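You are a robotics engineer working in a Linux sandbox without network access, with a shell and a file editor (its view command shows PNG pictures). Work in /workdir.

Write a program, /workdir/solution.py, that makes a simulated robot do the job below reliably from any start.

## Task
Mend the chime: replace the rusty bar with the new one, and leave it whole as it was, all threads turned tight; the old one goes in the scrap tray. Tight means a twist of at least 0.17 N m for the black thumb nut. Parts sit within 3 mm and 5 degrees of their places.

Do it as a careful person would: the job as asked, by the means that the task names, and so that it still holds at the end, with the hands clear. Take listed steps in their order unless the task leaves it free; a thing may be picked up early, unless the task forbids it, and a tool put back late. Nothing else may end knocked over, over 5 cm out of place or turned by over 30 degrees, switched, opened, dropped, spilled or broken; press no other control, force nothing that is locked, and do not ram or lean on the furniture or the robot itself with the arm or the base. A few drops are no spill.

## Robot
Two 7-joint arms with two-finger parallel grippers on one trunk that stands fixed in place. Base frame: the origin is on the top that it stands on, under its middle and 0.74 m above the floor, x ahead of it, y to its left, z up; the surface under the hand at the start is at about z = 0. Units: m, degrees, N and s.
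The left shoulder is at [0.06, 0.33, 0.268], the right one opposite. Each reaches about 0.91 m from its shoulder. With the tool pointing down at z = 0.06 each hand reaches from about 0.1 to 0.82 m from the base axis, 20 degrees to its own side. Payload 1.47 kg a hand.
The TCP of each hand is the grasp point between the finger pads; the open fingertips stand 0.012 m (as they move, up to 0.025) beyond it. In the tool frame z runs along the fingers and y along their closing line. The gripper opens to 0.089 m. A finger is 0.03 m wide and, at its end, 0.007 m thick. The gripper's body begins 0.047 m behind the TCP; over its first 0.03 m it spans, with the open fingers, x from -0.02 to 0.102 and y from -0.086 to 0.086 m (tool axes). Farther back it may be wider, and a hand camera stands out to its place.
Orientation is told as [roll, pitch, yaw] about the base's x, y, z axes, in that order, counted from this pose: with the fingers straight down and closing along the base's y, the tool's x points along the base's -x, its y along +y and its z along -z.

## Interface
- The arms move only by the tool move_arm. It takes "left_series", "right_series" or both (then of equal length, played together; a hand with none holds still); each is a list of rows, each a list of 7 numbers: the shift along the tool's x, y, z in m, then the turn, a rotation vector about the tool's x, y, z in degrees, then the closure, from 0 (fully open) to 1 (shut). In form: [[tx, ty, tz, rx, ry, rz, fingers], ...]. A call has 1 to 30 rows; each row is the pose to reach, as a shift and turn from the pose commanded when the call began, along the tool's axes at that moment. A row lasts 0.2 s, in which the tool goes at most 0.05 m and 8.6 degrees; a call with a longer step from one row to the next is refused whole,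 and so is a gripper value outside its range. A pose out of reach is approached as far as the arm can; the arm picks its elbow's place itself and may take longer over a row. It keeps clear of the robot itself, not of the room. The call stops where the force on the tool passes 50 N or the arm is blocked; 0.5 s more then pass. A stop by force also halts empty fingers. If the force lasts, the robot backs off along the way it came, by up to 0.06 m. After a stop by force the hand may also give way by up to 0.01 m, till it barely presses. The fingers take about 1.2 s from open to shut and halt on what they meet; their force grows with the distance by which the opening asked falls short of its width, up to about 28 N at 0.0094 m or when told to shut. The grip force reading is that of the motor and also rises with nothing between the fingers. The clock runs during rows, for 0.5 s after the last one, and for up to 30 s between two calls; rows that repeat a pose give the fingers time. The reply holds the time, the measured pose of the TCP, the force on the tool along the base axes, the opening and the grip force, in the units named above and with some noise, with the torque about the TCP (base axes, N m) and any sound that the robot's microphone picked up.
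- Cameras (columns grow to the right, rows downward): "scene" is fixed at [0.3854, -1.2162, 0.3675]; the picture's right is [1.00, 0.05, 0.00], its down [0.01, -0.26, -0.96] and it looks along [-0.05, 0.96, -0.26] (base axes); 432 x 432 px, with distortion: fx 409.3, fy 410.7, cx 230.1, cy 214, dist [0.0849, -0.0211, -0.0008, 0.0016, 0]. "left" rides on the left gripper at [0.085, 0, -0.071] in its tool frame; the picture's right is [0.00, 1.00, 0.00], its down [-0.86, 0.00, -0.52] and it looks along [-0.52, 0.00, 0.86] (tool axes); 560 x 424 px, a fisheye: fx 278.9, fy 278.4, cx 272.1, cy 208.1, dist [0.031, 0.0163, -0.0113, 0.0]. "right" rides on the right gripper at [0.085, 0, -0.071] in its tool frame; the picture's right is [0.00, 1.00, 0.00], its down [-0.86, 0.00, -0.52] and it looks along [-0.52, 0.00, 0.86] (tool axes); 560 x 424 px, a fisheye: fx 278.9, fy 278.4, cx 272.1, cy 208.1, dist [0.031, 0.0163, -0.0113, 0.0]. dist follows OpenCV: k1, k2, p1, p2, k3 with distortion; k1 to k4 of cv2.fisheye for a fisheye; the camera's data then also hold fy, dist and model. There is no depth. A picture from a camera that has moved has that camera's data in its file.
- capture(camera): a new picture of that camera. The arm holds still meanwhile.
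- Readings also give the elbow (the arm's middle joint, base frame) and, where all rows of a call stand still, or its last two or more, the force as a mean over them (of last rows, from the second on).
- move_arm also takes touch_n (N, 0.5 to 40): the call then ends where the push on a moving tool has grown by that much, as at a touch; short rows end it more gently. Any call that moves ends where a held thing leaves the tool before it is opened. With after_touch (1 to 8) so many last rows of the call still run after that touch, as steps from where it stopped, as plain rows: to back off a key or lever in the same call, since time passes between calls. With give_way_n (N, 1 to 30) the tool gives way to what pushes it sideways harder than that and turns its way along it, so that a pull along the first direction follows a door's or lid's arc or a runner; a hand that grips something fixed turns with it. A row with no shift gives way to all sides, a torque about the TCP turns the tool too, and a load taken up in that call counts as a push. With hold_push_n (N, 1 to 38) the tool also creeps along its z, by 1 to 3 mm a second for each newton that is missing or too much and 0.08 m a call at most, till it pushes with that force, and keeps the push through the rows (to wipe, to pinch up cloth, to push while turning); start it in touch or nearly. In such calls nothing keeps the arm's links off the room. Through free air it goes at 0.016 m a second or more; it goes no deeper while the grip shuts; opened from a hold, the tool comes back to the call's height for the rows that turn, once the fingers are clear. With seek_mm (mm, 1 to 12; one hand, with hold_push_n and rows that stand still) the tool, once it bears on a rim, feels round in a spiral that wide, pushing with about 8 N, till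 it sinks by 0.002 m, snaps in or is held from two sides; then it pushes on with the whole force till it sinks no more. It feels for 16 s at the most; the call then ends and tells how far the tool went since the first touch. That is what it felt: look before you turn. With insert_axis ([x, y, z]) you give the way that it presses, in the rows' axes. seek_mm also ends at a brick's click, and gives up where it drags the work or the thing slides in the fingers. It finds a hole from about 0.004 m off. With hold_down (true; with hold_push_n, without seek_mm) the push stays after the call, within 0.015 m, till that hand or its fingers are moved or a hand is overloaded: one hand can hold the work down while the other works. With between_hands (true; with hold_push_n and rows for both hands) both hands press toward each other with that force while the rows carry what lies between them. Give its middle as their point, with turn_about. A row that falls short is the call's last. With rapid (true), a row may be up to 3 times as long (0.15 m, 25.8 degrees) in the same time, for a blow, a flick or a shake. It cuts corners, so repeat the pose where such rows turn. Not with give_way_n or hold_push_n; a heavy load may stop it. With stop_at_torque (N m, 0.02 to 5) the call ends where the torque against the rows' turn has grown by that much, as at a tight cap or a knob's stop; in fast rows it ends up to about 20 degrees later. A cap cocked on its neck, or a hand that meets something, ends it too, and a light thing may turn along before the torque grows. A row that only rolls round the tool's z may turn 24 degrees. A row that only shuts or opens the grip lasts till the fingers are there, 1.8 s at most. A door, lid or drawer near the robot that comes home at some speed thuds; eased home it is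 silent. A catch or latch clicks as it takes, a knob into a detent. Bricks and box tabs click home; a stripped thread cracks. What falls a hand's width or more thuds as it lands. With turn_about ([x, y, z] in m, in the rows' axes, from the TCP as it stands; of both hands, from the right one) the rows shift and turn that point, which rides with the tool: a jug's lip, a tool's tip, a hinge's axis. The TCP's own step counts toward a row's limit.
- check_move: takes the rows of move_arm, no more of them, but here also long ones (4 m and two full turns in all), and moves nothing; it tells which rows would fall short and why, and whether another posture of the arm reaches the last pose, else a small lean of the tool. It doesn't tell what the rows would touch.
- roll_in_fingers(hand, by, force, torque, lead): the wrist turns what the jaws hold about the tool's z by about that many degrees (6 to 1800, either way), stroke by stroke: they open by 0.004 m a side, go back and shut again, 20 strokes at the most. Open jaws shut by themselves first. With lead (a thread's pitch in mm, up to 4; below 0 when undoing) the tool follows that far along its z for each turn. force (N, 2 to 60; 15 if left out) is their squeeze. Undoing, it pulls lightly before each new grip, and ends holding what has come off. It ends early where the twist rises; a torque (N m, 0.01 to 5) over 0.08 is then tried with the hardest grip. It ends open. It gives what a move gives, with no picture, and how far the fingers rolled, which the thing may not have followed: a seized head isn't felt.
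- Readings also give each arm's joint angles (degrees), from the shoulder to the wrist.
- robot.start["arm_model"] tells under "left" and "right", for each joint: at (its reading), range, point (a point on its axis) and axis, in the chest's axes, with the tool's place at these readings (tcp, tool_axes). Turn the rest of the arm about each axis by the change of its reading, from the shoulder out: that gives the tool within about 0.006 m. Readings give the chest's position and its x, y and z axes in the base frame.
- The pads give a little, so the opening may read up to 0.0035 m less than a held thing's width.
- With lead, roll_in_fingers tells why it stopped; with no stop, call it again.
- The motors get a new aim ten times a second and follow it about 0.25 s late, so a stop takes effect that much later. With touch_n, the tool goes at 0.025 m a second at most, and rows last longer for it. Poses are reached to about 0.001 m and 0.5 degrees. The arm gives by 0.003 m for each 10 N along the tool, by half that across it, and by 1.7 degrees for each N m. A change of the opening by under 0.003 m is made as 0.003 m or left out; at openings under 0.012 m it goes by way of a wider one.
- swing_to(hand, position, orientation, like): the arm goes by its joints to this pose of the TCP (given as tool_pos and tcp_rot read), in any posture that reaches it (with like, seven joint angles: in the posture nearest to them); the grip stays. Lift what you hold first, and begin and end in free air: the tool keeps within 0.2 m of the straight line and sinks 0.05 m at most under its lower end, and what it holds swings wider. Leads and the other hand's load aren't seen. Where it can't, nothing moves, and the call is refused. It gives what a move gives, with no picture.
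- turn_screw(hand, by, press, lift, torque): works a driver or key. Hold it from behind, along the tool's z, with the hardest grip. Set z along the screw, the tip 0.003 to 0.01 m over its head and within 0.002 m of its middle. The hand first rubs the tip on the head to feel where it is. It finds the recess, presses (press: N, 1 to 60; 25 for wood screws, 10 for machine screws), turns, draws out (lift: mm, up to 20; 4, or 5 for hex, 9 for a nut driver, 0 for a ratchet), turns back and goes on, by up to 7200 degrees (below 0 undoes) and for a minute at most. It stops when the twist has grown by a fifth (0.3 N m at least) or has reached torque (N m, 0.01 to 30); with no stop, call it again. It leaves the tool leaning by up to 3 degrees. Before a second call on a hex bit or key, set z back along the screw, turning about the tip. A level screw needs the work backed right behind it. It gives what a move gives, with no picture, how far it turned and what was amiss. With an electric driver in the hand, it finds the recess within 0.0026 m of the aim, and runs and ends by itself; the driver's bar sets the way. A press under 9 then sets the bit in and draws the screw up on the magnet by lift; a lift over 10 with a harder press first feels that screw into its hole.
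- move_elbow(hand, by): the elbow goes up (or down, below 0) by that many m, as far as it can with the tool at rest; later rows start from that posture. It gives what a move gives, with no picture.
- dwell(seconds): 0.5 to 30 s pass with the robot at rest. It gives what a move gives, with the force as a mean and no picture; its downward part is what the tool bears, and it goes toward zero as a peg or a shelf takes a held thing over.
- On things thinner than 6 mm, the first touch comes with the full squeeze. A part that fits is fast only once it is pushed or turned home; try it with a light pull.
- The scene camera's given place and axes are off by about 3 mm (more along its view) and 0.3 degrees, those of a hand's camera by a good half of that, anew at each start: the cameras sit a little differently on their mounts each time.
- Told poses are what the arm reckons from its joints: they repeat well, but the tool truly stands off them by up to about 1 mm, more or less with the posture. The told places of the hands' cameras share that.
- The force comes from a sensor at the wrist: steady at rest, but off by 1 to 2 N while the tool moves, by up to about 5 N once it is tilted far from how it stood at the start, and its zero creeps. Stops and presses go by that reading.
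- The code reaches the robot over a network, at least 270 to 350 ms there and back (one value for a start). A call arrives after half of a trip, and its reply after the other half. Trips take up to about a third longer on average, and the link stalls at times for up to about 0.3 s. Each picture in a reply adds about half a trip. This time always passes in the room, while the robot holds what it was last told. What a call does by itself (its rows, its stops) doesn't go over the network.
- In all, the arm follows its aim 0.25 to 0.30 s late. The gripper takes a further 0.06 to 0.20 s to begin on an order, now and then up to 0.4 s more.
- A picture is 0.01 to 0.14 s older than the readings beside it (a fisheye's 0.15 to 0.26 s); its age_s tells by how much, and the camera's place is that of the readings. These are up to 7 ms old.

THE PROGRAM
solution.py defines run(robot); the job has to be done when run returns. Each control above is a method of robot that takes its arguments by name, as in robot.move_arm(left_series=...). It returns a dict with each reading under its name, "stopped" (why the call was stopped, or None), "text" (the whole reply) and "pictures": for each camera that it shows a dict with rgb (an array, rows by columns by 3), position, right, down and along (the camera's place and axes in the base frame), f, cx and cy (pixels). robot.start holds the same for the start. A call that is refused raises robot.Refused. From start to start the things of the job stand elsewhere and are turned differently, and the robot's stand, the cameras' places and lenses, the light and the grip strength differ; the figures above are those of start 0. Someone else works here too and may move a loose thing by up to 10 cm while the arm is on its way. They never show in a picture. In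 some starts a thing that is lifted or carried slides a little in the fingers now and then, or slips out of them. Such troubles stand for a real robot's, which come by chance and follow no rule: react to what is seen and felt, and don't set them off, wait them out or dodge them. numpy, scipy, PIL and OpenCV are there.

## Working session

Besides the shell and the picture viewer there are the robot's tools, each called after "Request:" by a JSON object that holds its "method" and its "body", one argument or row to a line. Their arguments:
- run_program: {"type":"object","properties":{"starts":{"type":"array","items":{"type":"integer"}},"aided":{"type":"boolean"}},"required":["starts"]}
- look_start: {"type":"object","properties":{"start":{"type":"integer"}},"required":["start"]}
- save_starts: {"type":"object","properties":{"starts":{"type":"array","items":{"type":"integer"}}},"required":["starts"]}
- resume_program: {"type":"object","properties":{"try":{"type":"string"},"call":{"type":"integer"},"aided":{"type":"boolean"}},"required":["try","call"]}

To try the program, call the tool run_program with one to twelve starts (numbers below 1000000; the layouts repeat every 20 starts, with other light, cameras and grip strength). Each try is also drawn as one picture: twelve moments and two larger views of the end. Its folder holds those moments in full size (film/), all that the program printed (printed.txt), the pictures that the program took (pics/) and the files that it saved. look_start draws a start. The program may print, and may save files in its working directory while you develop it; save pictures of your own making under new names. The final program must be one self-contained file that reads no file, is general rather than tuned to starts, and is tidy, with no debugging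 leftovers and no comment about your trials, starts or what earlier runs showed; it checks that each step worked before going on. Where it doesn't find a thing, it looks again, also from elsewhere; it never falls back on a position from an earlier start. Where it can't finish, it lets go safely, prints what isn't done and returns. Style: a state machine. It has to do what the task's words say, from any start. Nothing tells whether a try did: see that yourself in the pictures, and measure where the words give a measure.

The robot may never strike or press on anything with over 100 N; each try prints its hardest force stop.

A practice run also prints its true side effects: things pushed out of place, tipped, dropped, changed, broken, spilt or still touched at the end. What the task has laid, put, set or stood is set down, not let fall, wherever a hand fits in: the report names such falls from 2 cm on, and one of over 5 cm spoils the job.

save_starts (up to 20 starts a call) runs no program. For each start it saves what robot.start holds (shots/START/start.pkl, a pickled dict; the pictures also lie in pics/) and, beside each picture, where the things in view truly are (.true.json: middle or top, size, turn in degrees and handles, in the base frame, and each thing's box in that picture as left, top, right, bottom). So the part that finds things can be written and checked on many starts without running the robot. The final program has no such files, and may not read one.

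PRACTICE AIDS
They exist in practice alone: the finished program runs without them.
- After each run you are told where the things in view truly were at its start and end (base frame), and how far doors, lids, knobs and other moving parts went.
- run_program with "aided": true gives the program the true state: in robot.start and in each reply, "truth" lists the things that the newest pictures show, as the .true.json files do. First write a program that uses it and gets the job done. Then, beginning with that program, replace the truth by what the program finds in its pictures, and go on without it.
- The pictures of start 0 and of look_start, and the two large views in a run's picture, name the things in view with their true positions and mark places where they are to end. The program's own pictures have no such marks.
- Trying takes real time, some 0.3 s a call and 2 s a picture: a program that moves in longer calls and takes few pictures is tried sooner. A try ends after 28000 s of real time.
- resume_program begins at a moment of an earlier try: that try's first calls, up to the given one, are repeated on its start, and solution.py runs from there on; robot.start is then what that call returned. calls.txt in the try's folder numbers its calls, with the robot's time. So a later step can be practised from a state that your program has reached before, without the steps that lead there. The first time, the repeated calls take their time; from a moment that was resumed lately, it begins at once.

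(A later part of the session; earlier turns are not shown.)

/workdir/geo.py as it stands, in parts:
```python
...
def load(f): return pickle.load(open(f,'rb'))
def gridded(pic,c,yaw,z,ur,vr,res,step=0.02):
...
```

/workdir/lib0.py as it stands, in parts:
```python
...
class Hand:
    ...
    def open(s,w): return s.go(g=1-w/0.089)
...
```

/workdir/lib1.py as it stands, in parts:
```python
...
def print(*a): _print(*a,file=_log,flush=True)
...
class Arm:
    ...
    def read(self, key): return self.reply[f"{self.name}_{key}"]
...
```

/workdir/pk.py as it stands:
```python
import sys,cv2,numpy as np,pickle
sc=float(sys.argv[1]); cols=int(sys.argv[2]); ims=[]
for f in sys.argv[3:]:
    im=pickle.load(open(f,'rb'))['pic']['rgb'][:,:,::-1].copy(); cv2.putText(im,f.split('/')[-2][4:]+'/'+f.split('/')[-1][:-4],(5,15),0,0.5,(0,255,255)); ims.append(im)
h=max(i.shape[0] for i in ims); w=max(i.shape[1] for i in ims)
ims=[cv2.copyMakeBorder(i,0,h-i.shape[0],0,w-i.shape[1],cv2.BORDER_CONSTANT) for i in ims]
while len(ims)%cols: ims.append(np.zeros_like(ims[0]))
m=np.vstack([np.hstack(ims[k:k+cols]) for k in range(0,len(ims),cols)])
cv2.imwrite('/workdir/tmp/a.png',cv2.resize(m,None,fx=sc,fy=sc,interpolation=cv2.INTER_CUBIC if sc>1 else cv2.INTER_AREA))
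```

```bash
cd /workdir && ls runs/023_start2/*.pkl | xargs -n1 basename | tr '\n' ' '; python pk.py 0.75 4 runs/023_start2/00[0-9]_*.pkl runs/023_start2/01[01]_*.pkl; python -c "
import pickle
s=pickle.load(open('shots/0/start.pkl','rb'))
print(s.keys()); print({k:(v if k!='rgb' else v.shape) for k,v in s['pictures']['left'].items()})
d=pickle.load(open('runs/023_start2/008_cover3.pkl','rb'))
for t in d['truth']: print(t)
"
```

```text
000_survey.pkl 001_survey.pkl 002_nearA.pkl 003_nearA.pkl 004_nearB.pkl 005_cover0.pkl 006_cover1.pkl 007_cover2.pkl 008_cover3.pkl 009_cover.pkl 010_cover.pkl 011_coverlow.pkl 012_coverheld.pkl 013_popped.pkl 014_loose.pkl 015_loose.pkl 016_ncover.pkl 017_ncover.pkl 018_ncoverlow.pkl 019_ncoverheld.pkl 020_coverheld.pkl 021_coverheld.pkl 022_coverheld.pkl 023_coverdown.pkl 024_open.pkl 025_open.pkl 026_open.pkl 027_overnut.pkl 028_nutheld.pkl 029_nutheld.pkl 030_nutheld.pkl 031_nutdown.pkl 032_overnut.pkl 033_nutheld.pkl 034_nutheld.pkl 035_nutheld.pkl 036_nutdown.pkl 037_nonuts.pkl 038_tray.pkl 039_nopen.pkl 040_nopen.pkl 041_nopen.pkl 042_old.pkl 043_old.pkl 044_oldlow.pkl 045_oldheld.pkl 046_oldheld.pkl 047_oldheld.pkl 048_overtray.pkl 049_oldheld.pkl 050_olddown.pkl 051_new.pkl 052_new.pkl 053_newlow.pkl 054_newheld.pkl 055_newheld.pkl 056_newheld.pkl 057_newheld.pkl 058_newheld.pkl 059_newheld.pkl 060_newheld.pkl 061_newdown.pkl 062_withnew.pkl 063_loosenut.pkl 064_loosenut.pkl 065_loosenutlow.pkl 066_loosenutheld.pkl 067_nutheld.pkl 068_nutheld.pkl 069_nutheld.pkl 070_nutheld.pkl 071_nutheld.pkl 072_tight.pkl 073_overnut.pkl 074_snug.pkl 075_loosenut.pkl 076_loosenut.pkl 077_loosenutlow.pkl 078_loosenutheld.pkl 079_nutheld.pkl 080_nutheld.pkl 081_nutheld.pkl 082_nutheld.pkl 083_nutheld.pkl 084_tight.pkl 085_overnut.pkl 086_snug.pkl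 087_overnut.pkl 088_snug.pkl 089_overnut.pkl 090_snug.pkl 091_done.pkl 092_coveraside.pkl 093_coveraside.pkl 094_coverasidelow.pkl 095_coverasideheld.pkl 096_coverheld.pkl 097_coverheld.pkl 098_coverheld.pkl 099_coverheld.pkl 100_coverheld.pkl 101_coverheld.pkl 102_end.pkl dict_keys(['stopped', 'text', 'clock', 'left_tool_pos', 'left_tcp_rot', 'left_ft_force', 'left_moment', 'left_grip_width', 'left_grasp_force', 'left_joint angles', 'left_elbow', 'right_tool_pos', 'right_tcp_rot', 'right_ft_force', 'right_moment', 'right_grip_width', 'right_grasp_force', 'right_joint angles', 'right_elbow', 'chest position', 'chest axes', 'pictures', 'arm_model'])
{'position': array([ 0.3769, -0.0318,  0.3175]), 'right': array([-8.e-04,  1.e+00, -1.e-03]), 'down': array([0.8567, 0.0012, 0.5159]), 'along': array([ 5.159e-01, -4.000e-04, -8.567e-01]), 'f': 278.9, 'cx': 272.1, 'cy': 208.1, 'fy': 278.4, 'dist': array([ 0.031 ,  0.0163, -0.0113,  0.    ]), 'model': 'fisheye', 'age_s': 0.217, 'rgb': (424, 560, 3)}
{'name': 'new bar', 'centre': [0.369, -0.429, 0.019], 'size': [0.152, 0.028, 0.004], 'yaw': -36.0, 'tilt': 0, 'foot_top_z': [0.017, 0.022]}
{'name': 'chime cover', 'centre': [0.226, -0.198, 0.057], 'size': [0.209, 0.151, 0.078], 'yaw': -45.0, 'tilt': 0, 'foot_top_z': [0.018, 0.096]}
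{'name': 'scrap tray', 'top': [0.544, -0.552, 0.004], 'size': [0.19, 0.1], 'yaw': -45.0}
{'name': 'door chime base', 'centre': [0.226, -0.198, 0.03], 'size': [0.3, 0.18, 0.061], 'yaw': -45.0, 'tilt': 0, 'foot_top_z': [0.0, 0.061]}
{'name': 'card rest', 'centre': [0.369, -0.429, 0.009], 'size': [0.12, 0.06, 0.017], 'yaw': -36.0, 'tilt': 0, 'foot_top_z': [0.0, 0.017]}
{'name': 'scrap tray', 'centre': [0.544, -0.552, 0.013], 'size': [0.2, 0.11, 0.025], 'yaw': -45.0, 'tilt': 0, 'foot_top_z': [0.0, 0.025]}
{'name': 'leaflet', 'centre': [0.572, -0.105, 0.133], 'size': [0.42, 0.193, 0.265], 'yaw': -32.0, 'tilt': 0, 'foot_top_z': [0.0, 0.265]}
```

View /workdir/tmp/a.png

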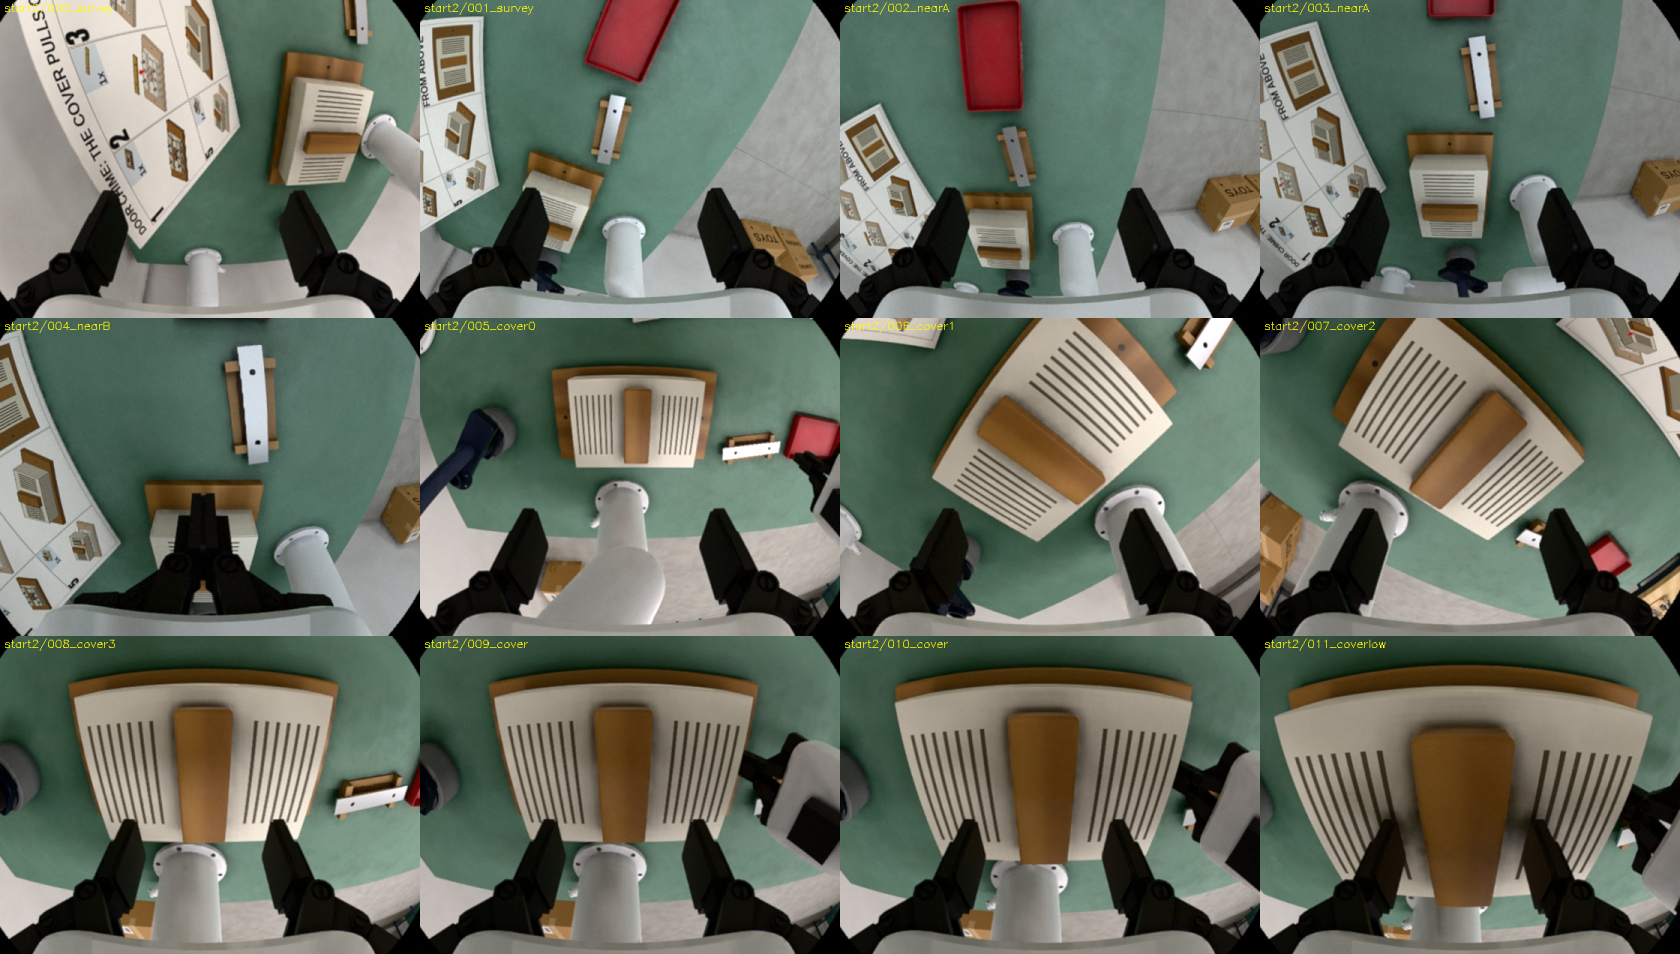

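```bash
cd /workdir && python pk.py 0.9 3 runs/023_start2/{024,025,026,027,028,029,031,037,041}_*.pkl
```

```text
(no output)
```

View /workdir/tmp/a.png

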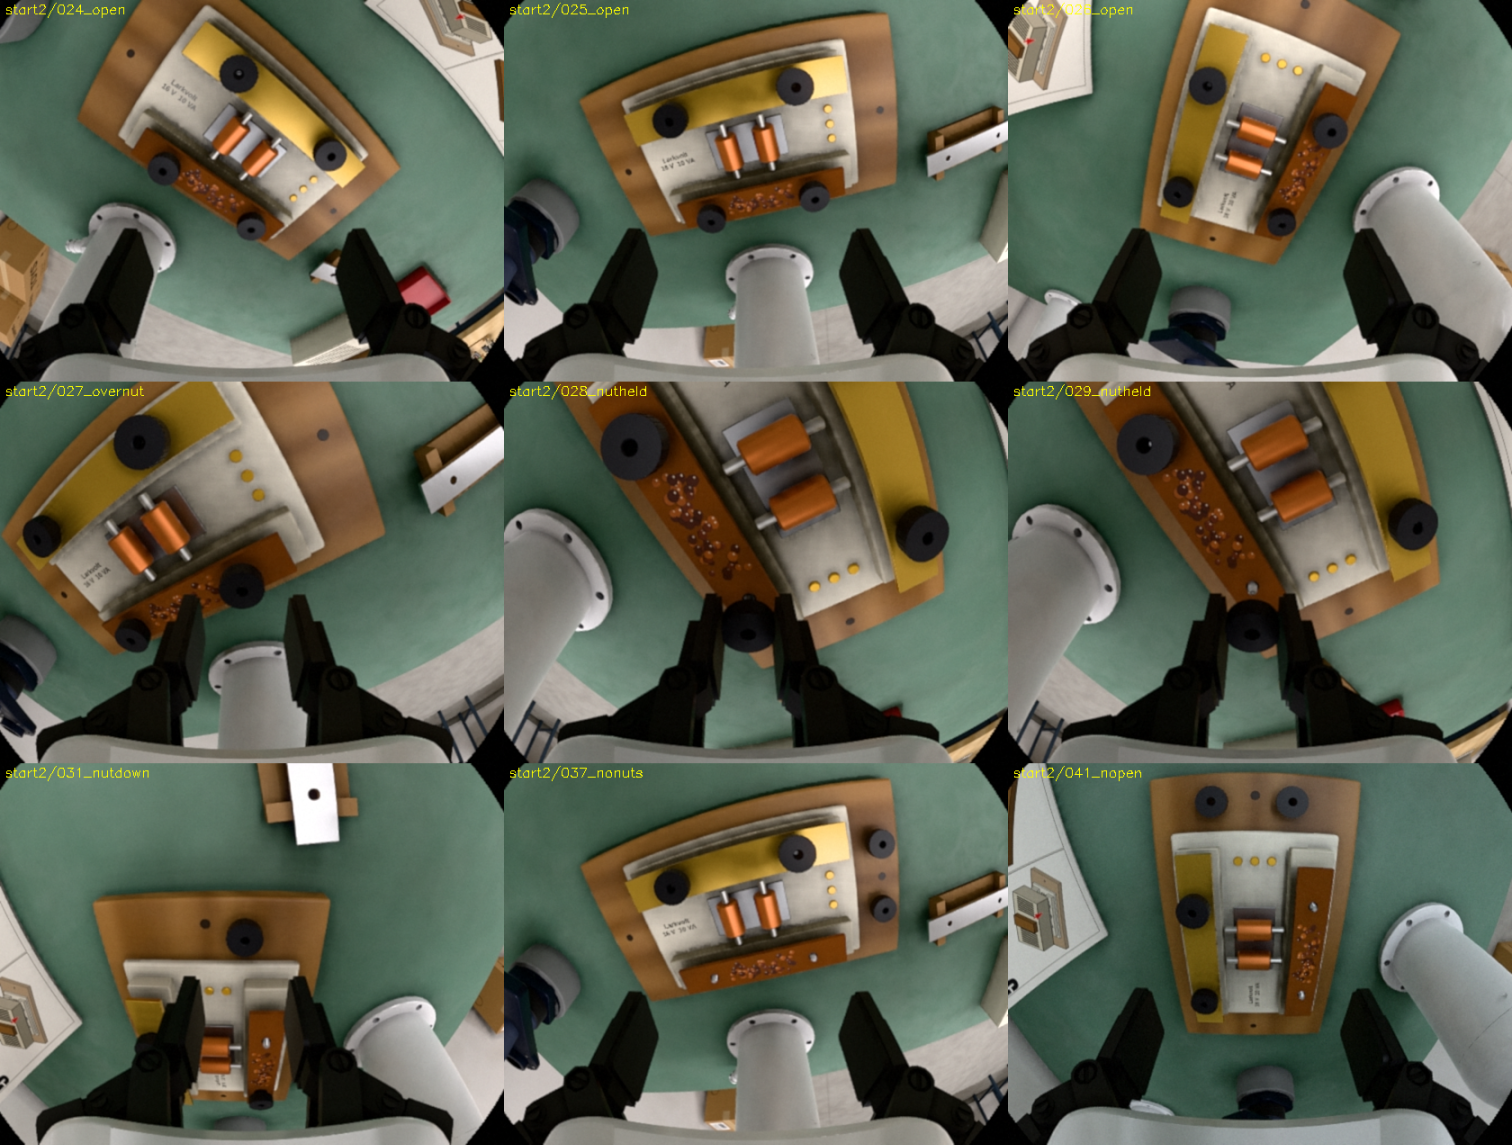

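```bash
cd /workdir && python pk.py 0.75 4 runs/023_start2/{042,043,044,045,047,048,050,051,052,053,054,056,057,058,060,061}_*.pkl
```

```text
(no output)
```

View /workdir/tmp/a.png

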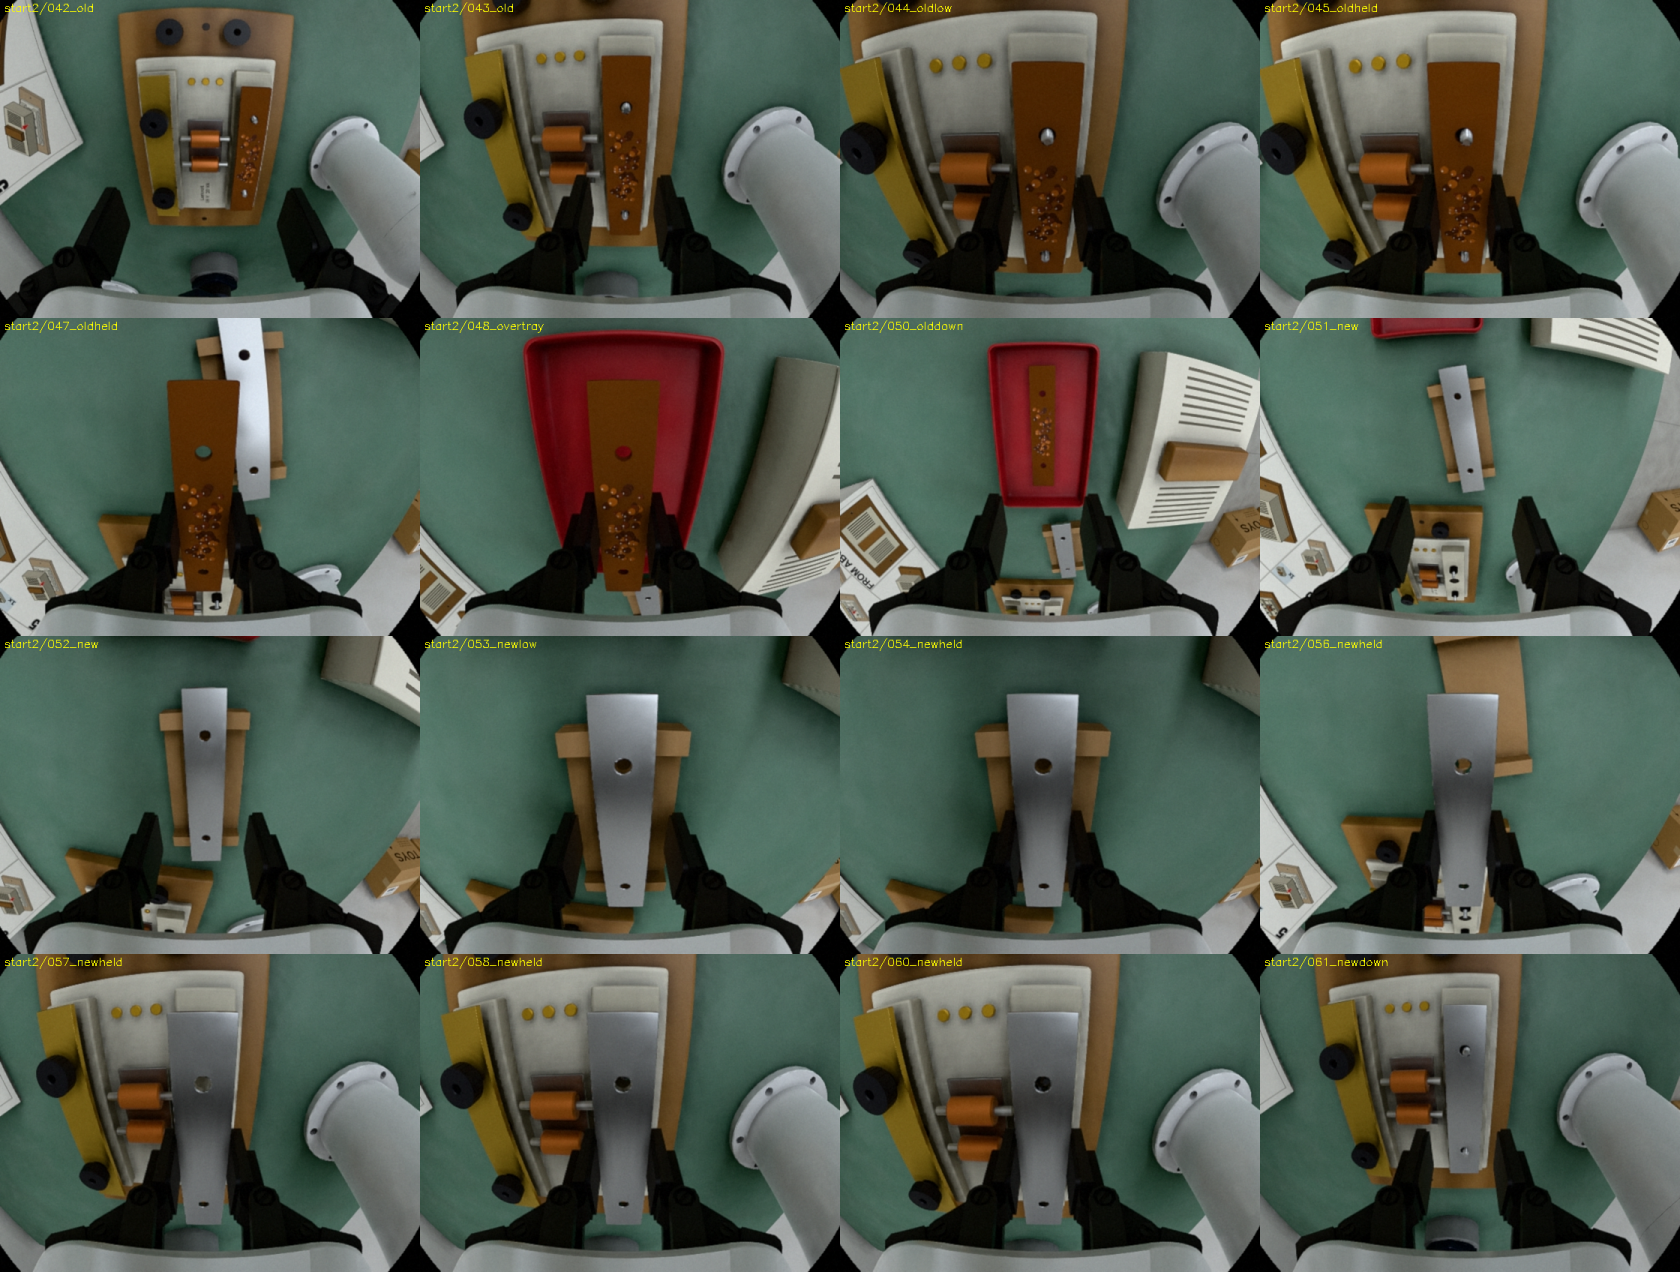

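```bash
cd /workdir
cat > t1.py <<'E'
from geo import *
import glob
rows=[]
for s,tag in ((2,'009_cover'),(19,'009_cover'),(3,'041_nopen'),(19,'037_nonuts')):
    d=load(glob.glob(f'runs/023_start{s}/{tag}.pkl')[0]); b=[t for t in d['truth'] if t['name']=='door chime base'][0]
    if 'cover' in tag: o=gridded(d['pic'],b['centre'],b['yaw'],0.078,(-0.125,0.125),(-0.09,0.09),0.0003)
    else: o=gridded(d['pic'],b['centre'],b['yaw'],0.024,(-0.125,0.125),(-0.09,0.09),0.0003)
    rows.append(o)
cv2.imwrite('tmp/a.png',np.vstack([np.hstack(rows[:2]),np.hstack(rows[2:])]))
E
python t1.py
```

```text
(no output)
```

View /workdir/tmp/a.png

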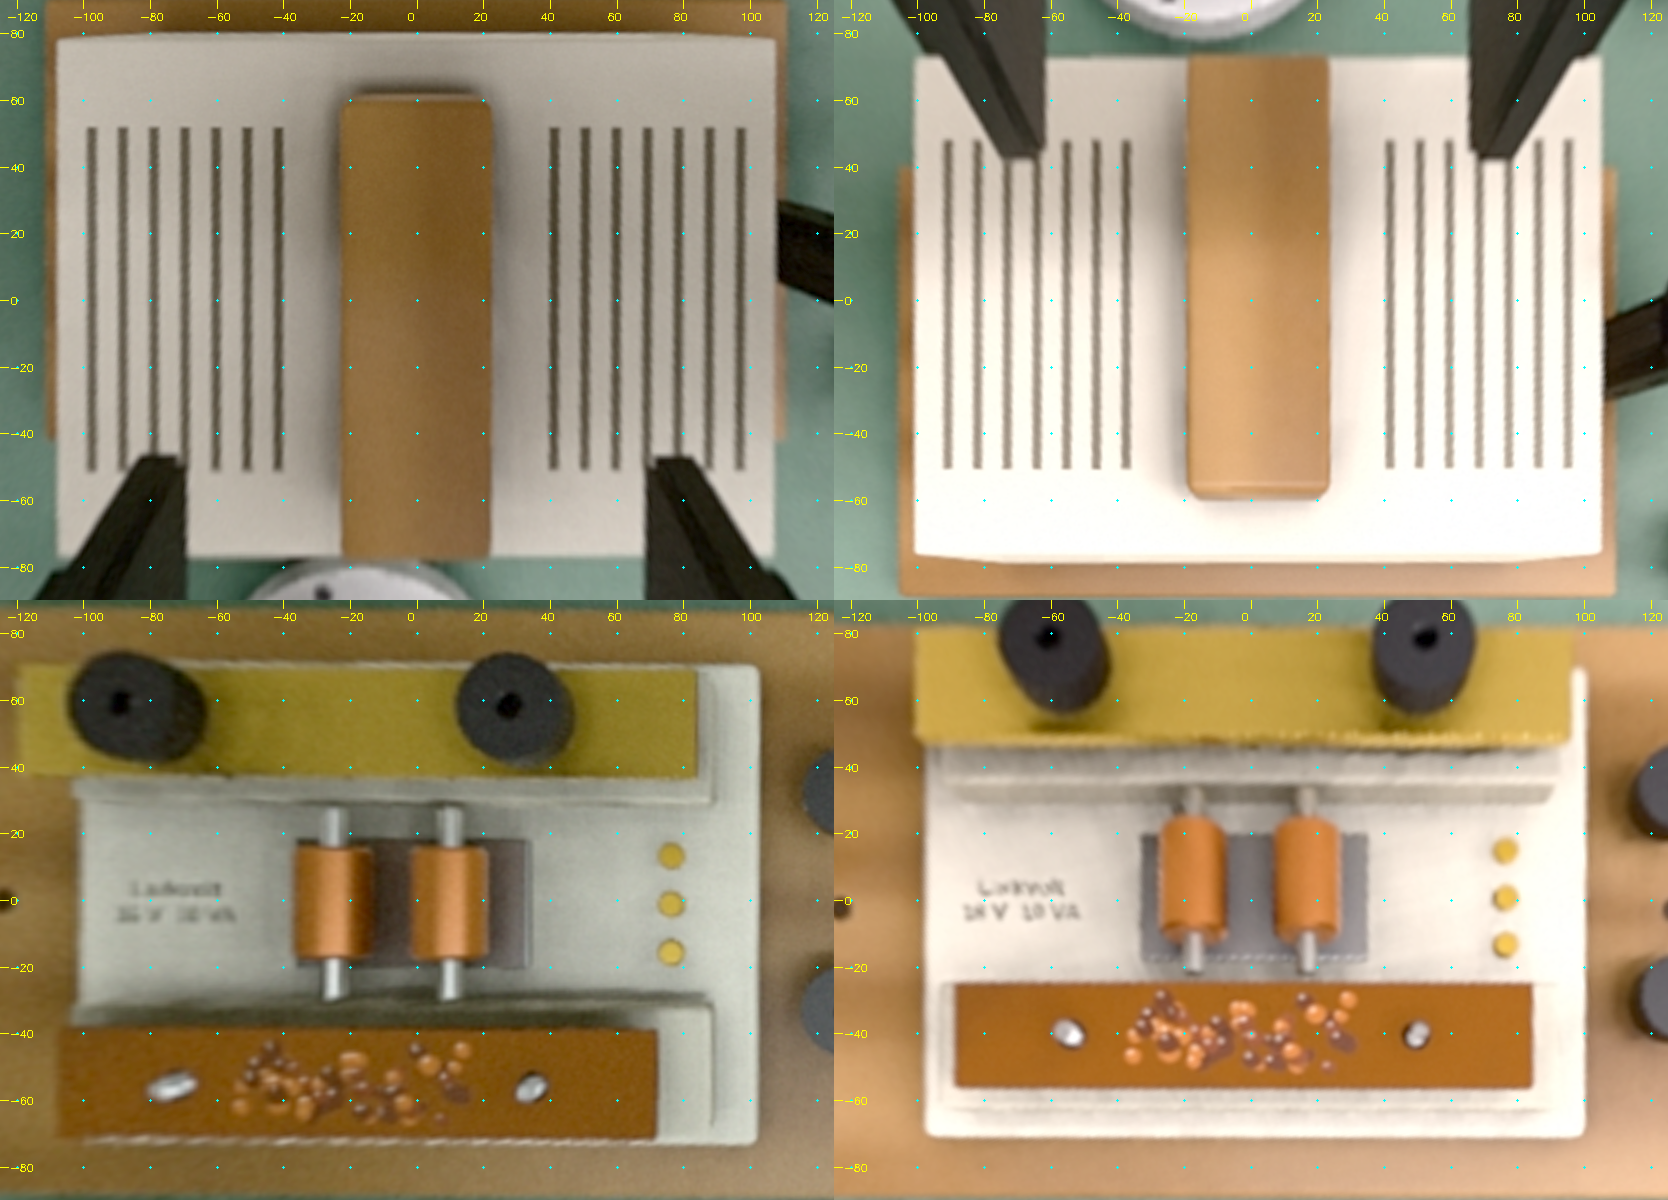

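```bash
cd /workdir && cat > head.py <<'E'
import math
from collections import namedtuple

import cv2
import numpy as np
from scipy.spatial.transform import Rotation

UP = np.array([0.0, 0.0, 1.0])
FLAT = np.array([1.0, 1.0, 0.0])


# ---------------------------------------------------------------- geometry

def wrap(degrees, period=360.0):
    return (degrees + period / 2) % period - period / 2


def bearing(vector):
    return math.degrees(math.atan2(vector[1], vector[0]))


def toward(degrees):
    return np.array([math.cos(math.radians(degrees)), math.sin(math.radians(degrees)), 0.0])


def span(vector):
    """Length of a vector as seen from above."""
    return math.hypot(vector[0], vector[1])


def at_height(point, z):
    return np.array([point[0], point[1], z])


class Pose:
    """A place p and axes R (as columns) in the base frame."""

    def __init__(self, p, R):
        self.p, self.R = np.array(p, float), np.array(R, float)

    @staticmethod
    def level(p, yaw):
        return Pose(p, Rotation.from_euler("z", yaw, degrees=True).as_matrix())

    @property
    def yaw(self):
        return bearing(self.R[:, 0])

    @property
    def tilt(self):
        return math.degrees(math.acos(min(1.0, abs(self.R[2, 2]))))

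    def out(self, points):
        return self.p + np.asarray(points, float) @ self.R.T

    def into(self, points):
        return (np.asarray(points, float) - self.p) @ self.R

    def then(self, local):
        return Pose(self.out(local.p), self.R @ local.R)

    def sees(self, other):
        return Pose(self.into(other.p), self.R.T @ other.R)

    def nudged(self, change):
        """Shifted and turned (rotation vector, radians) along its own axes."""
        return Pose(self.out(change[:3]), self.R @ cv2.Rodrigues(np.array(change[3:], float))[0])

    def facing(self, yaw):
        """The same pose of a thing that is alike at both ends, with its x nearest to this yaw."""
        return self if abs(wrap(self.yaw - yaw)) <= 90 else Pose(self.p, self.R * [-1, -1, 1])
E
cat > see.py <<'E'


# ---------------------------------------------------------------- pictures

# Hues as log(R/G), log(B/G) against the table's green, each with its spread.
HUES = {
    "green": (0.00, 0.00, 0.11, 0.14),
    "wood": (0.61, -0.45, 0.16, 0.24),
    "pale": (0.31, 0.10, 0.11, 0.17),
    "brass": (0.52, -1.25, 0.15, 0.38),
    "rust": (0.97, -1.70, 0.22, 0.55),
    "red": (1.60, 0.20, 0.45, 0.45),
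}


def ramp(x, low, high):
    return np.clip((x - low) / (high - low), 0.0, 1.0)


def sample(image, pixels):
    """Values of an image at pixel places of shape (rows, columns, 2); zero outside."""
    return cv2.remap(image, np.ascontiguousarray(pixels, np.float32), None, cv2.INTER_LINEAR)


class View:
    """One picture of a hand's fisheye camera, with the fingers and the hand masked out."""

    def __init__(self, picture, mount, tool, opening):
        self.lens, self.mount, self.tool = picture, mount, tool
        self.told = Pose(picture["position"],
                         np.column_stack([picture["right"], picture["down"], picture["along"]]))
        self.rgb = cv2.GaussianBlur(picture["rgb"].astype(np.float32), (0, 0), 0.6)
        logs = np.log(self.rgb + 2.0)
        tone = np.dstack([logs[..., 0] - logs[..., 1], logs[..., 2] - logs[..., 1],
                          np.log(self.rgb.mean(axis=2) + 2.0)])
        table = (tone[..., 0] < -0.15) & (tone[..., 1] < 0.05) & (self.rgb[..., 1] > 40)
        self.tone = tone - (np.median(tone[table], axis=0) if table.sum() > 500
                            else np.float32([-0.3, -0.2, 4.6]))
        self.maps = {}
        self.clear = np.ones(self.rgb.shape[:2], np.float32)
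        self.mask_hand(opening)

    @property
    def camera(self):
        return self.told.nudged(self.mount)

    def project(self, points, camera=None):
        x, y, z = np.moveaxis((camera or self.camera).into(points), -1, 0)
        off = np.hypot(x, y) + 1e-12
        angle = np.arctan2(off, z)
        bent = angle * np.polyval([*self.lens["dist"][3::-1], 1.0], np.minimum(angle, 1.2) ** 2)
        return np.stack([self.lens["cx"] + self.lens["f"] * x * bent / off,
                         self.lens["cy"] + self.lens["fy"] * y * bent / off], axis=-1)

    def mask(self, points, margin=3):
        """Leaves the outline of these base-frame points out of all later searches."""
        hull = cv2.convexHull(np.round(self.project(points)).astype(np.int32))
        cv2.fillConvexPoly(self.clear, hull, 0.0)
        cv2.polylines(self.clear, [hull], True, 0.0, 2 * margin)

    def mask_hand(self, opening):
        rows, columns = np.indices(self.clear.shape)
        off = np.hypot(columns - self.lens["cx"], rows - self.lens["cy"])
        self.clear[off > 1.06 * self.lens["f"]] = 0.0
        self.clear[int(self.lens["cy"] + 0.59 * self.lens["fy"]):] = 0.0
        self.clear[:2] = self.clear[:, :2] = self.clear[:, -2:] = 0.0
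        gap = opening / 2
        tip = 0.025 - 0.013 * (opening / 0.089) ** 3
        pad = [(x, gap + y, tip - z) for x in (-0.015, 0.015)
               for y, z in ((0, 0), (0.007, 0), (0, 0.045), (0.018, 0.045))]
        link = [(x, y, z) for x in (-0.016, 0.016) for y, z in
                ((gap + 0.004, tip - 0.04), (gap + 0.02, tip - 0.04), (gap + 0.045, -0.045),
                 (gap + 0.045, -0.06), (gap + 0.004, -0.06))]
        for side in (-1, 1):
            for piece in (pad, link):
                self.mask(self.tool.out(np.array(piece) * [1, side, 1]), margin=2)

    def __getitem__(self, kind):
        """How much each pixel looks like this kind of surface."""
        if kind not in self.maps:
            red, blue, light = np.moveaxis(self.tone, -1, 0)
            if kind == "light":
                value = 2.0 * light
            elif kind == "shade":
                value = -2.0 * light
            elif kind == "black":
                value = ramp(-light, 0.15, 0.55) * ramp(blue, -0.3, -0.05) * ramp(red, 0.05, 0.2) \
                    * ramp(-red, -0.9, -0.6)
            else:
                a, b, spread_a, spread_b = HUES[kind]
                value = np.exp(-0.25 * (((red - a) / spread_a) ** 2 + ((blue - b) / spread_b) ** 2) ** 2)
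                value = value * ramp(light, *((-0.9, -0.5) if kind == "pale" else (-1.7, -1.2)))
            self.maps[kind] = np.ascontiguousarray(value, np.float32)
        return self.maps[kind]


# ---------------------------------------------------------------- shapes

class Part:
    """An upright block or cylinder, or a flat mark, told from its surroundings by its kind."""

    def __init__(self, kind, half, heights, middle=(0.0, 0.0), fine=False, step=0.004):
        self.kind, self.heights, self.fine = kind, heights, fine
        if np.isscalar(half):
            count = max(12, round(2 * math.pi * half / step))
            self.outward = np.array([toward(360.0 * k / count) for k in range(count)])
            rim, half = self.outward * half, (0.9 * half, 0.9 * half)
        else:
            rim, outward = [], []
            for k in range(4):
                normal, along = toward(90 * k), toward(90 * k + 90)
                length = half[1 - k % 2] - min(0.003, 0.15 * min(half))
                count = max(1, round(2 * length / step))
                for share in (2 * np.arange(count) + 1) / count - 1:
                    rim.append(normal * half[k % 2] + along * length * share)
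                    outward.append(normal)
            rim, self.outward = np.array(rim), np.array(outward)
        self.rim = rim + [*middle, 0.0]
        self.box = np.array([[middle[0] - half[0], middle[1] - half[1], heights[0]],
                             [middle[0] + half[0], middle[1] + half[1], heights[1]]])

    def outline(self, eye):
        """Points of the silhouette: the lower rim of the faces that the eye sees, else the upper."""
        faces_eye = np.sum((eye - self.rim) * self.outward, axis=1) > 0
        below, above = self.heights if eye[2] > self.heights[1] else self.heights[::-1]
        return self.rim + UP * np.where(faces_eye, below, above)[:, None]

    def hides(self, points, eye):
        if self.heights[0] == self.heights[1]:
            return np.zeros(len(points), bool)
        box = self.box + np.array([[-0.001, -0.001, 0.0], [0.001, 0.001, -0.0005]])
        ends = (box[:, None, :] - points) / (eye - points + 1e-12)
        return np.maximum(ends.min(axis=0).max(axis=1), 0.0) < ends.max(axis=0).min(axis=1)


def corners(part):
    return np.array([[x, y, z] for x in part.box[:, 0] for y in part.box[:, 1] for z in part.box[:, 2]])


# ---------------------------------------------------------------- fitting shapes to pictures

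Edges = namedtuple("Edges", "view points normals marks visible")
Fit = namedtuple("Fit", "pose share doubt")

FREE, SET, TILT = 0.02, 1e-5, 0.2
ON_TOP = (FREE, FREE, SET, SET, SET, TILT)
LEVEL = (FREE, FREE, FREE, SET, SET, TILT)
ANY_WAY = (FREE, FREE, FREE, TILT, TILT, TILT)
MOUNT_PLAY = (0.002, 0.002, 0.005, 0.004, 0.004, 0.004)


def find_edges(view, shape, pose, reach):
    """Looks across the shape's expected outline, up to reach pixels, for the true one."""
    eye = pose.into(view.camera.p)
    offsets = np.arange(-reach - 2.5, reach + 2.6, 0.5)
    points, normals, marks, visible = [], [], [], 0
    for part in shape:
        if part.kind is None or (part.fine and reach > 4):
            continue
        rim = part.outline(eye)
        here = view.project(pose.out(rim))
        seen = sample(view.clear, here[None])[0] > 0.99
        for other in shape:
            if other is not part:
                seen &= ~other.hides(rim, eye)
        if not seen.any():
            continue
        rim, outward, here = rim[seen], part.outward[seen], here[seen]
        along = view.project(pose.out(rim + 1e-4 * np.cross(UP, outward))) - here
        along /= np.linalg.norm(along, axis=1)[:, None]
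        normal = along[:, ::-1] * [1, -1]
        normal *= np.sign(np.sum((view.project(pose.out(rim + 1e-4 * outward)) - here) * normal, axis=1))[:, None]
        line = here[:, None] + offsets[:, None] * normal[:, None]
        colour = sum(sample(view.rgb, line + k * along[:, None]) for k in (-1, 0, 1)) / 3
        likeness = sample(view[part.kind], line)
        slope = np.linalg.norm(colour[:, 2:] - colour[:, :-2], axis=2)[:, 3:-3]
        left, peak, right = slope[:, :-2], slope[:, 1:-1], slope[:, 2:]
        drop = likeness[:, 1:-9] - likeness[:, 9:-1]
        good = (peak >= left) & (peak > right) & (peak > 2.5) & (drop > 0.3) \
            & (sample(view.clear, line)[:, 5:-5] > 0.99)
        score = good * np.sqrt(peak) * np.minimum(drop, 1.0) / (1 + (offsets[5:-5] / reach) ** 2)
        best = np.arange(len(rim)), score.argmax(axis=1)
        bend = np.minimum(left[best] - 2 * peak[best] + right[best], -1e-6)
        shift = offsets[5:-5][best[1]] + 0.25 * (left[best] - right[best]) / bend
        hit = good[best]
        points.append(rim[hit])
        normals.append(normal[hit])
        marks.append((here + shift[:, None] * normal)[hit])
        visible += len(rim)
    if not points:
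        return Edges(view, np.zeros((0, 3)), np.zeros((0, 2)), np.zeros((0, 2)), 0)
    return Edges(view, np.vstack(points), np.vstack(normals), np.vstack(marks), visible)


def fit(views, shape, guess, play=ON_TOP, reaches=(10, 6, 3, 2), calibrate=False):
    """Moves the shape, within its play, until its outline lies on the edges in the pictures.

    With calibrate, the camera's seat on the hand is corrected as well. The result gives the share
    of the visible outline that was matched and the doubt (m) about the place seen from above.
    """
    mount = views[0].mount
    scale = np.array([*play, *MOUNT_PLAY] if calibrate else play)
    state = np.concatenate([np.zeros(6), mount])[:len(scale)] / scale

    def misses(state):
        values = state * scale
        pose = guess.nudged(values[:6])
        return np.concatenate([
            np.sum((e.view.project(pose.out(e.points), e.view.told.nudged(values[6:] if calibrate else mount))
                    - e.marks) * e.normals, axis=1) for e in edges])

    for reach in reaches:
        edges = [find_edges(view, shape, guess.nudged((state * scale)[:6]), reach) for view in views]
        for width in (reach / 2, reach / 3, reach / 4, reach / 4):
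            miss = misses(state)
            slopes = np.column_stack([(misses(state + 1e-3 * unit) - miss) / 1e-3
                                      for unit in np.eye(len(state))])
            weight = 1 / (1 + (miss / width) ** 2) ** 2
            stiffness = slopes.T @ (slopes * weight[:, None]) + np.eye(len(state))
            state = state - np.linalg.solve(stiffness, slopes.T @ (weight * miss) + state)
        if calibrate:
            mount[:] = (state * scale)[6:]
    spread = np.linalg.inv(stiffness)[:2, :2] * np.outer(scale[:2], scale[:2])
    return Fit(guess.nudged((state * scale)[:6]),
               np.sum(np.abs(misses(state)) < 1.0) / max(1, sum(e.visible for e in edges)),
               math.sqrt(np.linalg.eigvalsh(spread)[-1]))
E
cat > off.py <<'E'
# offline helpers
import pickle,glob,re,sys,os
exec(open('head.py').read()); exec(open('see.py').read())
np.set_printoptions(precision=2,suppress=True,linewidth=200)
def files(run,pat): return sorted(f for f in glob.glob(f'runs/{run}/*.pkl') if re.fullmatch(pat,f.split('/')[-1][4:-4]))
def view(f,mounts):
    d=pickle.load(open(f,'rb')); a=d['arm']; r=d['read']
    R=Rotation.from_euler('xyz',r[a+'_tcp_rot'],degrees=True).as_matrix()@np.diag([-1.,1,-1])
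    v=View(d['pic'],mounts.setdefault(a,np.zeros(6)),Pose(r[a+'_tool_pos'],R),r[a+'_grip_width']); v.truth=d['truth']; v.arm=a; v.name=f; v.opening=r[a+'_grip_width']
    return v
def true(v,name,z=None,near=None):
    ts=[t for t in (v.truth or []) if t['name']==name and 'centre' in t]
    if not ts: return None
    t=ts[0] if near is None else min(ts,key=lambda t:np.linalg.norm(np.array(t['centre'])-near))
    return Pose.level([*t['centre'][:2],t['foot_top_z'][0] if z is None else z],t['yaw'])
def draw(v,shape=None,pose=None,k=2,reach=2):
    im=v.lens['rgb'][:,:,::-1].astype(np.float32); im=255*(im/255)**0.7; im[v.clear<0.5]=im[v.clear<0.5]*0.7+np.array([70,0,0])
    im=cv2.resize(im.astype(np.uint8),None,fx=k,fy=k,interpolation=cv2.INTER_CUBIC)
    def dot(q,c):
        for x,y in q: cv2.circle(im,(int(((x+.5)*k-.5)*16),int(((y+.5)*k-.5)*16)),16,c,-1,cv2.LINE_AA,4)
    if shape:
        eye=pose.into(v.camera.p)
        for p in shape:
            if p.kind:
                r=p.outline(eye); s=np.ones(len(r),bool)
                for o in shape:
                    if o is not p: s&=~o.hides(r,eye)
                dot(v.project(pose.out(r[s])),(0,0,255))
        dot(find_edges(v,shape,pose,reach).marks,(0,255,0))
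    cv2.putText(im,'/'.join(v.name.split('/')[-2:])[:-4],(5,15),0,0.5,(0,255,255))
    return im
def sheet(ims,cols,name='tmp/a.png'):
    ims=list(ims)
    while len(ims)%cols: ims.append(np.zeros_like(ims[0]))
    cv2.imwrite(name,np.vstack([np.hstack(ims[k:k+cols]) for k in range(0,len(ims),cols)]))
RUNS=['023_start%d'%s for s in (14,19,1,2,3,4)]
E
cat > t2.py <<'E'
from off import *
ims=[]
for run,n in (('023_start2','005'),('023_start2','004'),('023_start2','010'),('023_start2','027'),('023_start2','029'),('023_start2','053'),('023_start19','025'),('023_start19','029'),('023_start19','057')):
    ims.append(draw(view(glob.glob(f'runs/{run}/{n}_*.pkl')[0],{}),k=1))
sheet(ims,3)
E
python t2.py
```

```text
(no output)
```

View /workdir/tmp/a.png

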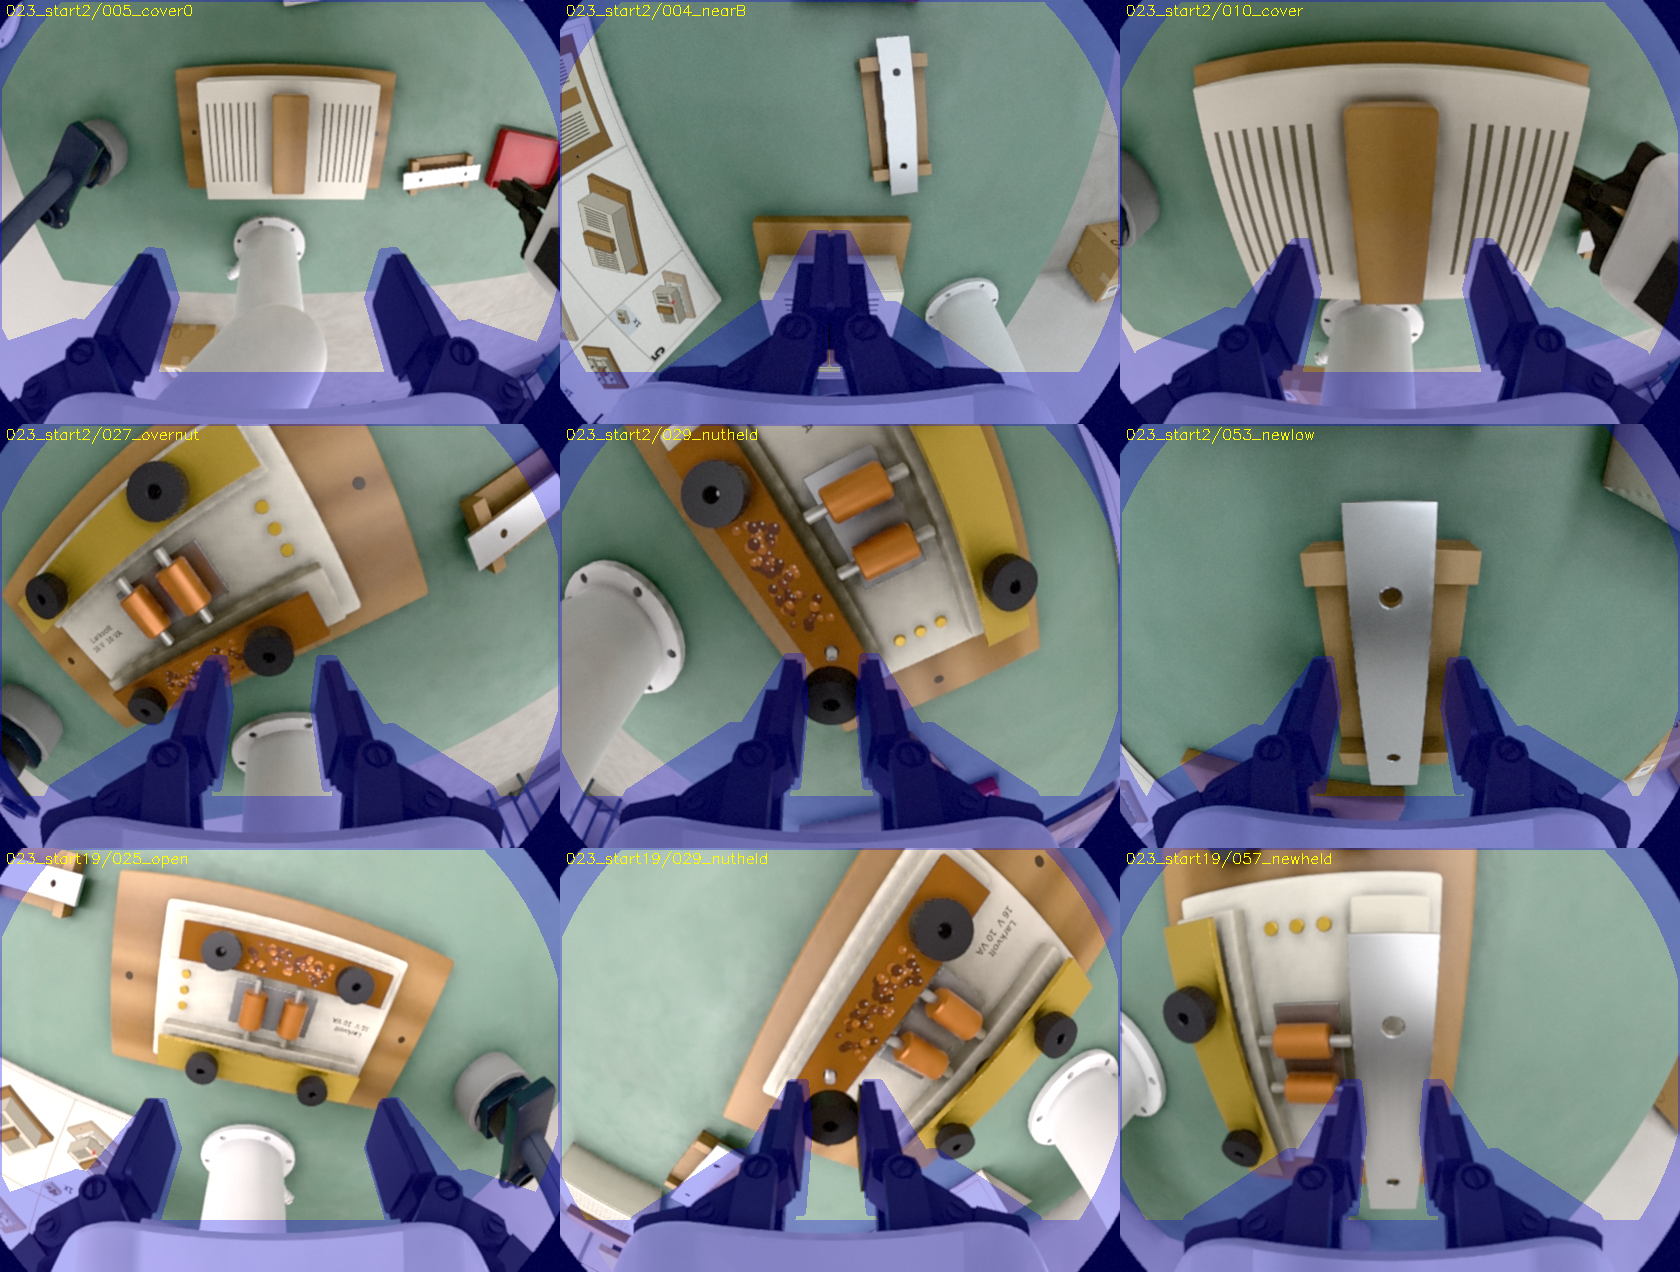

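```bash
cd /workdir && cat > t3.py <<'E'
from off import *
for run in RUNS:
    for n in ('003','009'):
        v=view(glob.glob(f'runs/{run}/{n}_*.pkl')[0],{}); l=v.tool.sees(v.told)
        print(run,v.arm,l.p*1000,l.R[:,2],[v.lens[k] for k in ('f','fy','cx','cy')],v.lens['dist'].round(3).tolist())
E
python t3.py
```

```text
023_start14 right [ 85.53   0.54 -70.8 ] [-0.52  0.    0.85] [278.9, 278.4, 272.1, 208.1] [0.031, 0.016, -0.011, 0.0]
023_start14 left [ 85.08  -0.01 -71.55] [-0.52  0.    0.86] [278.9, 278.4, 272.1, 208.1] [0.031, 0.016, -0.011, 0.0]
023_start19 left [ 85.58   0.01 -70.95] [-0.52  0.    0.86] [278.9, 278.4, 272.1, 208.1] [0.031, 0.016, -0.011, 0.0]
023_start19 right [ 85.42  -0.88 -71.1 ] [-0.52 -0.    0.86] [278.9, 278.4, 272.1, 208.1] [0.031, 0.016, -0.011, 0.0]
023_start1 right [ 86.53  -0.01 -70.45] [-0.52 -0.    0.85] [278.9, 278.4, 272.1, 208.1] [0.031, 0.016, -0.011, 0.0]
023_start1 left [ 84.96  -0.07 -71.3 ] [-0.52  0.    0.86] [278.9, 278.4, 272.1, 208.1] [0.031, 0.016, -0.011, 0.0]
023_start2 right [ 84.94   1.22 -70.85] [-0.52 -0.    0.86] [278.9, 278.4, 272.1, 208.1] [0.031, 0.016, -0.011, 0.0]
023_start2 left [ 84.57  -0.03 -71.3 ] [-0.52  0.    0.86] [278.9, 278.4, 272.1, 208.1] [0.031, 0.016, -0.011, 0.0]
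023_start3 right [ 85.98   0.56 -70.6 ] [-0.52 -0.    0.86] [278.9, 278.4, 272.1, 208.1] [0.031, 0.016, -0.011, 0.0]
023_start3 left [ 85.12   0.17 -71.15] [-0.52  0.    0.86] [278.9, 278.4, 272.1, 208.1] [0.031, 0.016, -0.011, 0.0]
023_start4 right [ 85.91  -0.45 -70.7 ] [-0.52  0.    0.85] [278.9, 278.4, 272.1, 208.1] [0.031, 0.016, -0.011, 0.0]
023_start4 left [ 85.37  -0.21 -70.95] [-0.52  0.    0.86] [278.9, 278.4, 272.1, 208.1] [0.031, 0.016, -0.011, 0.0]
```

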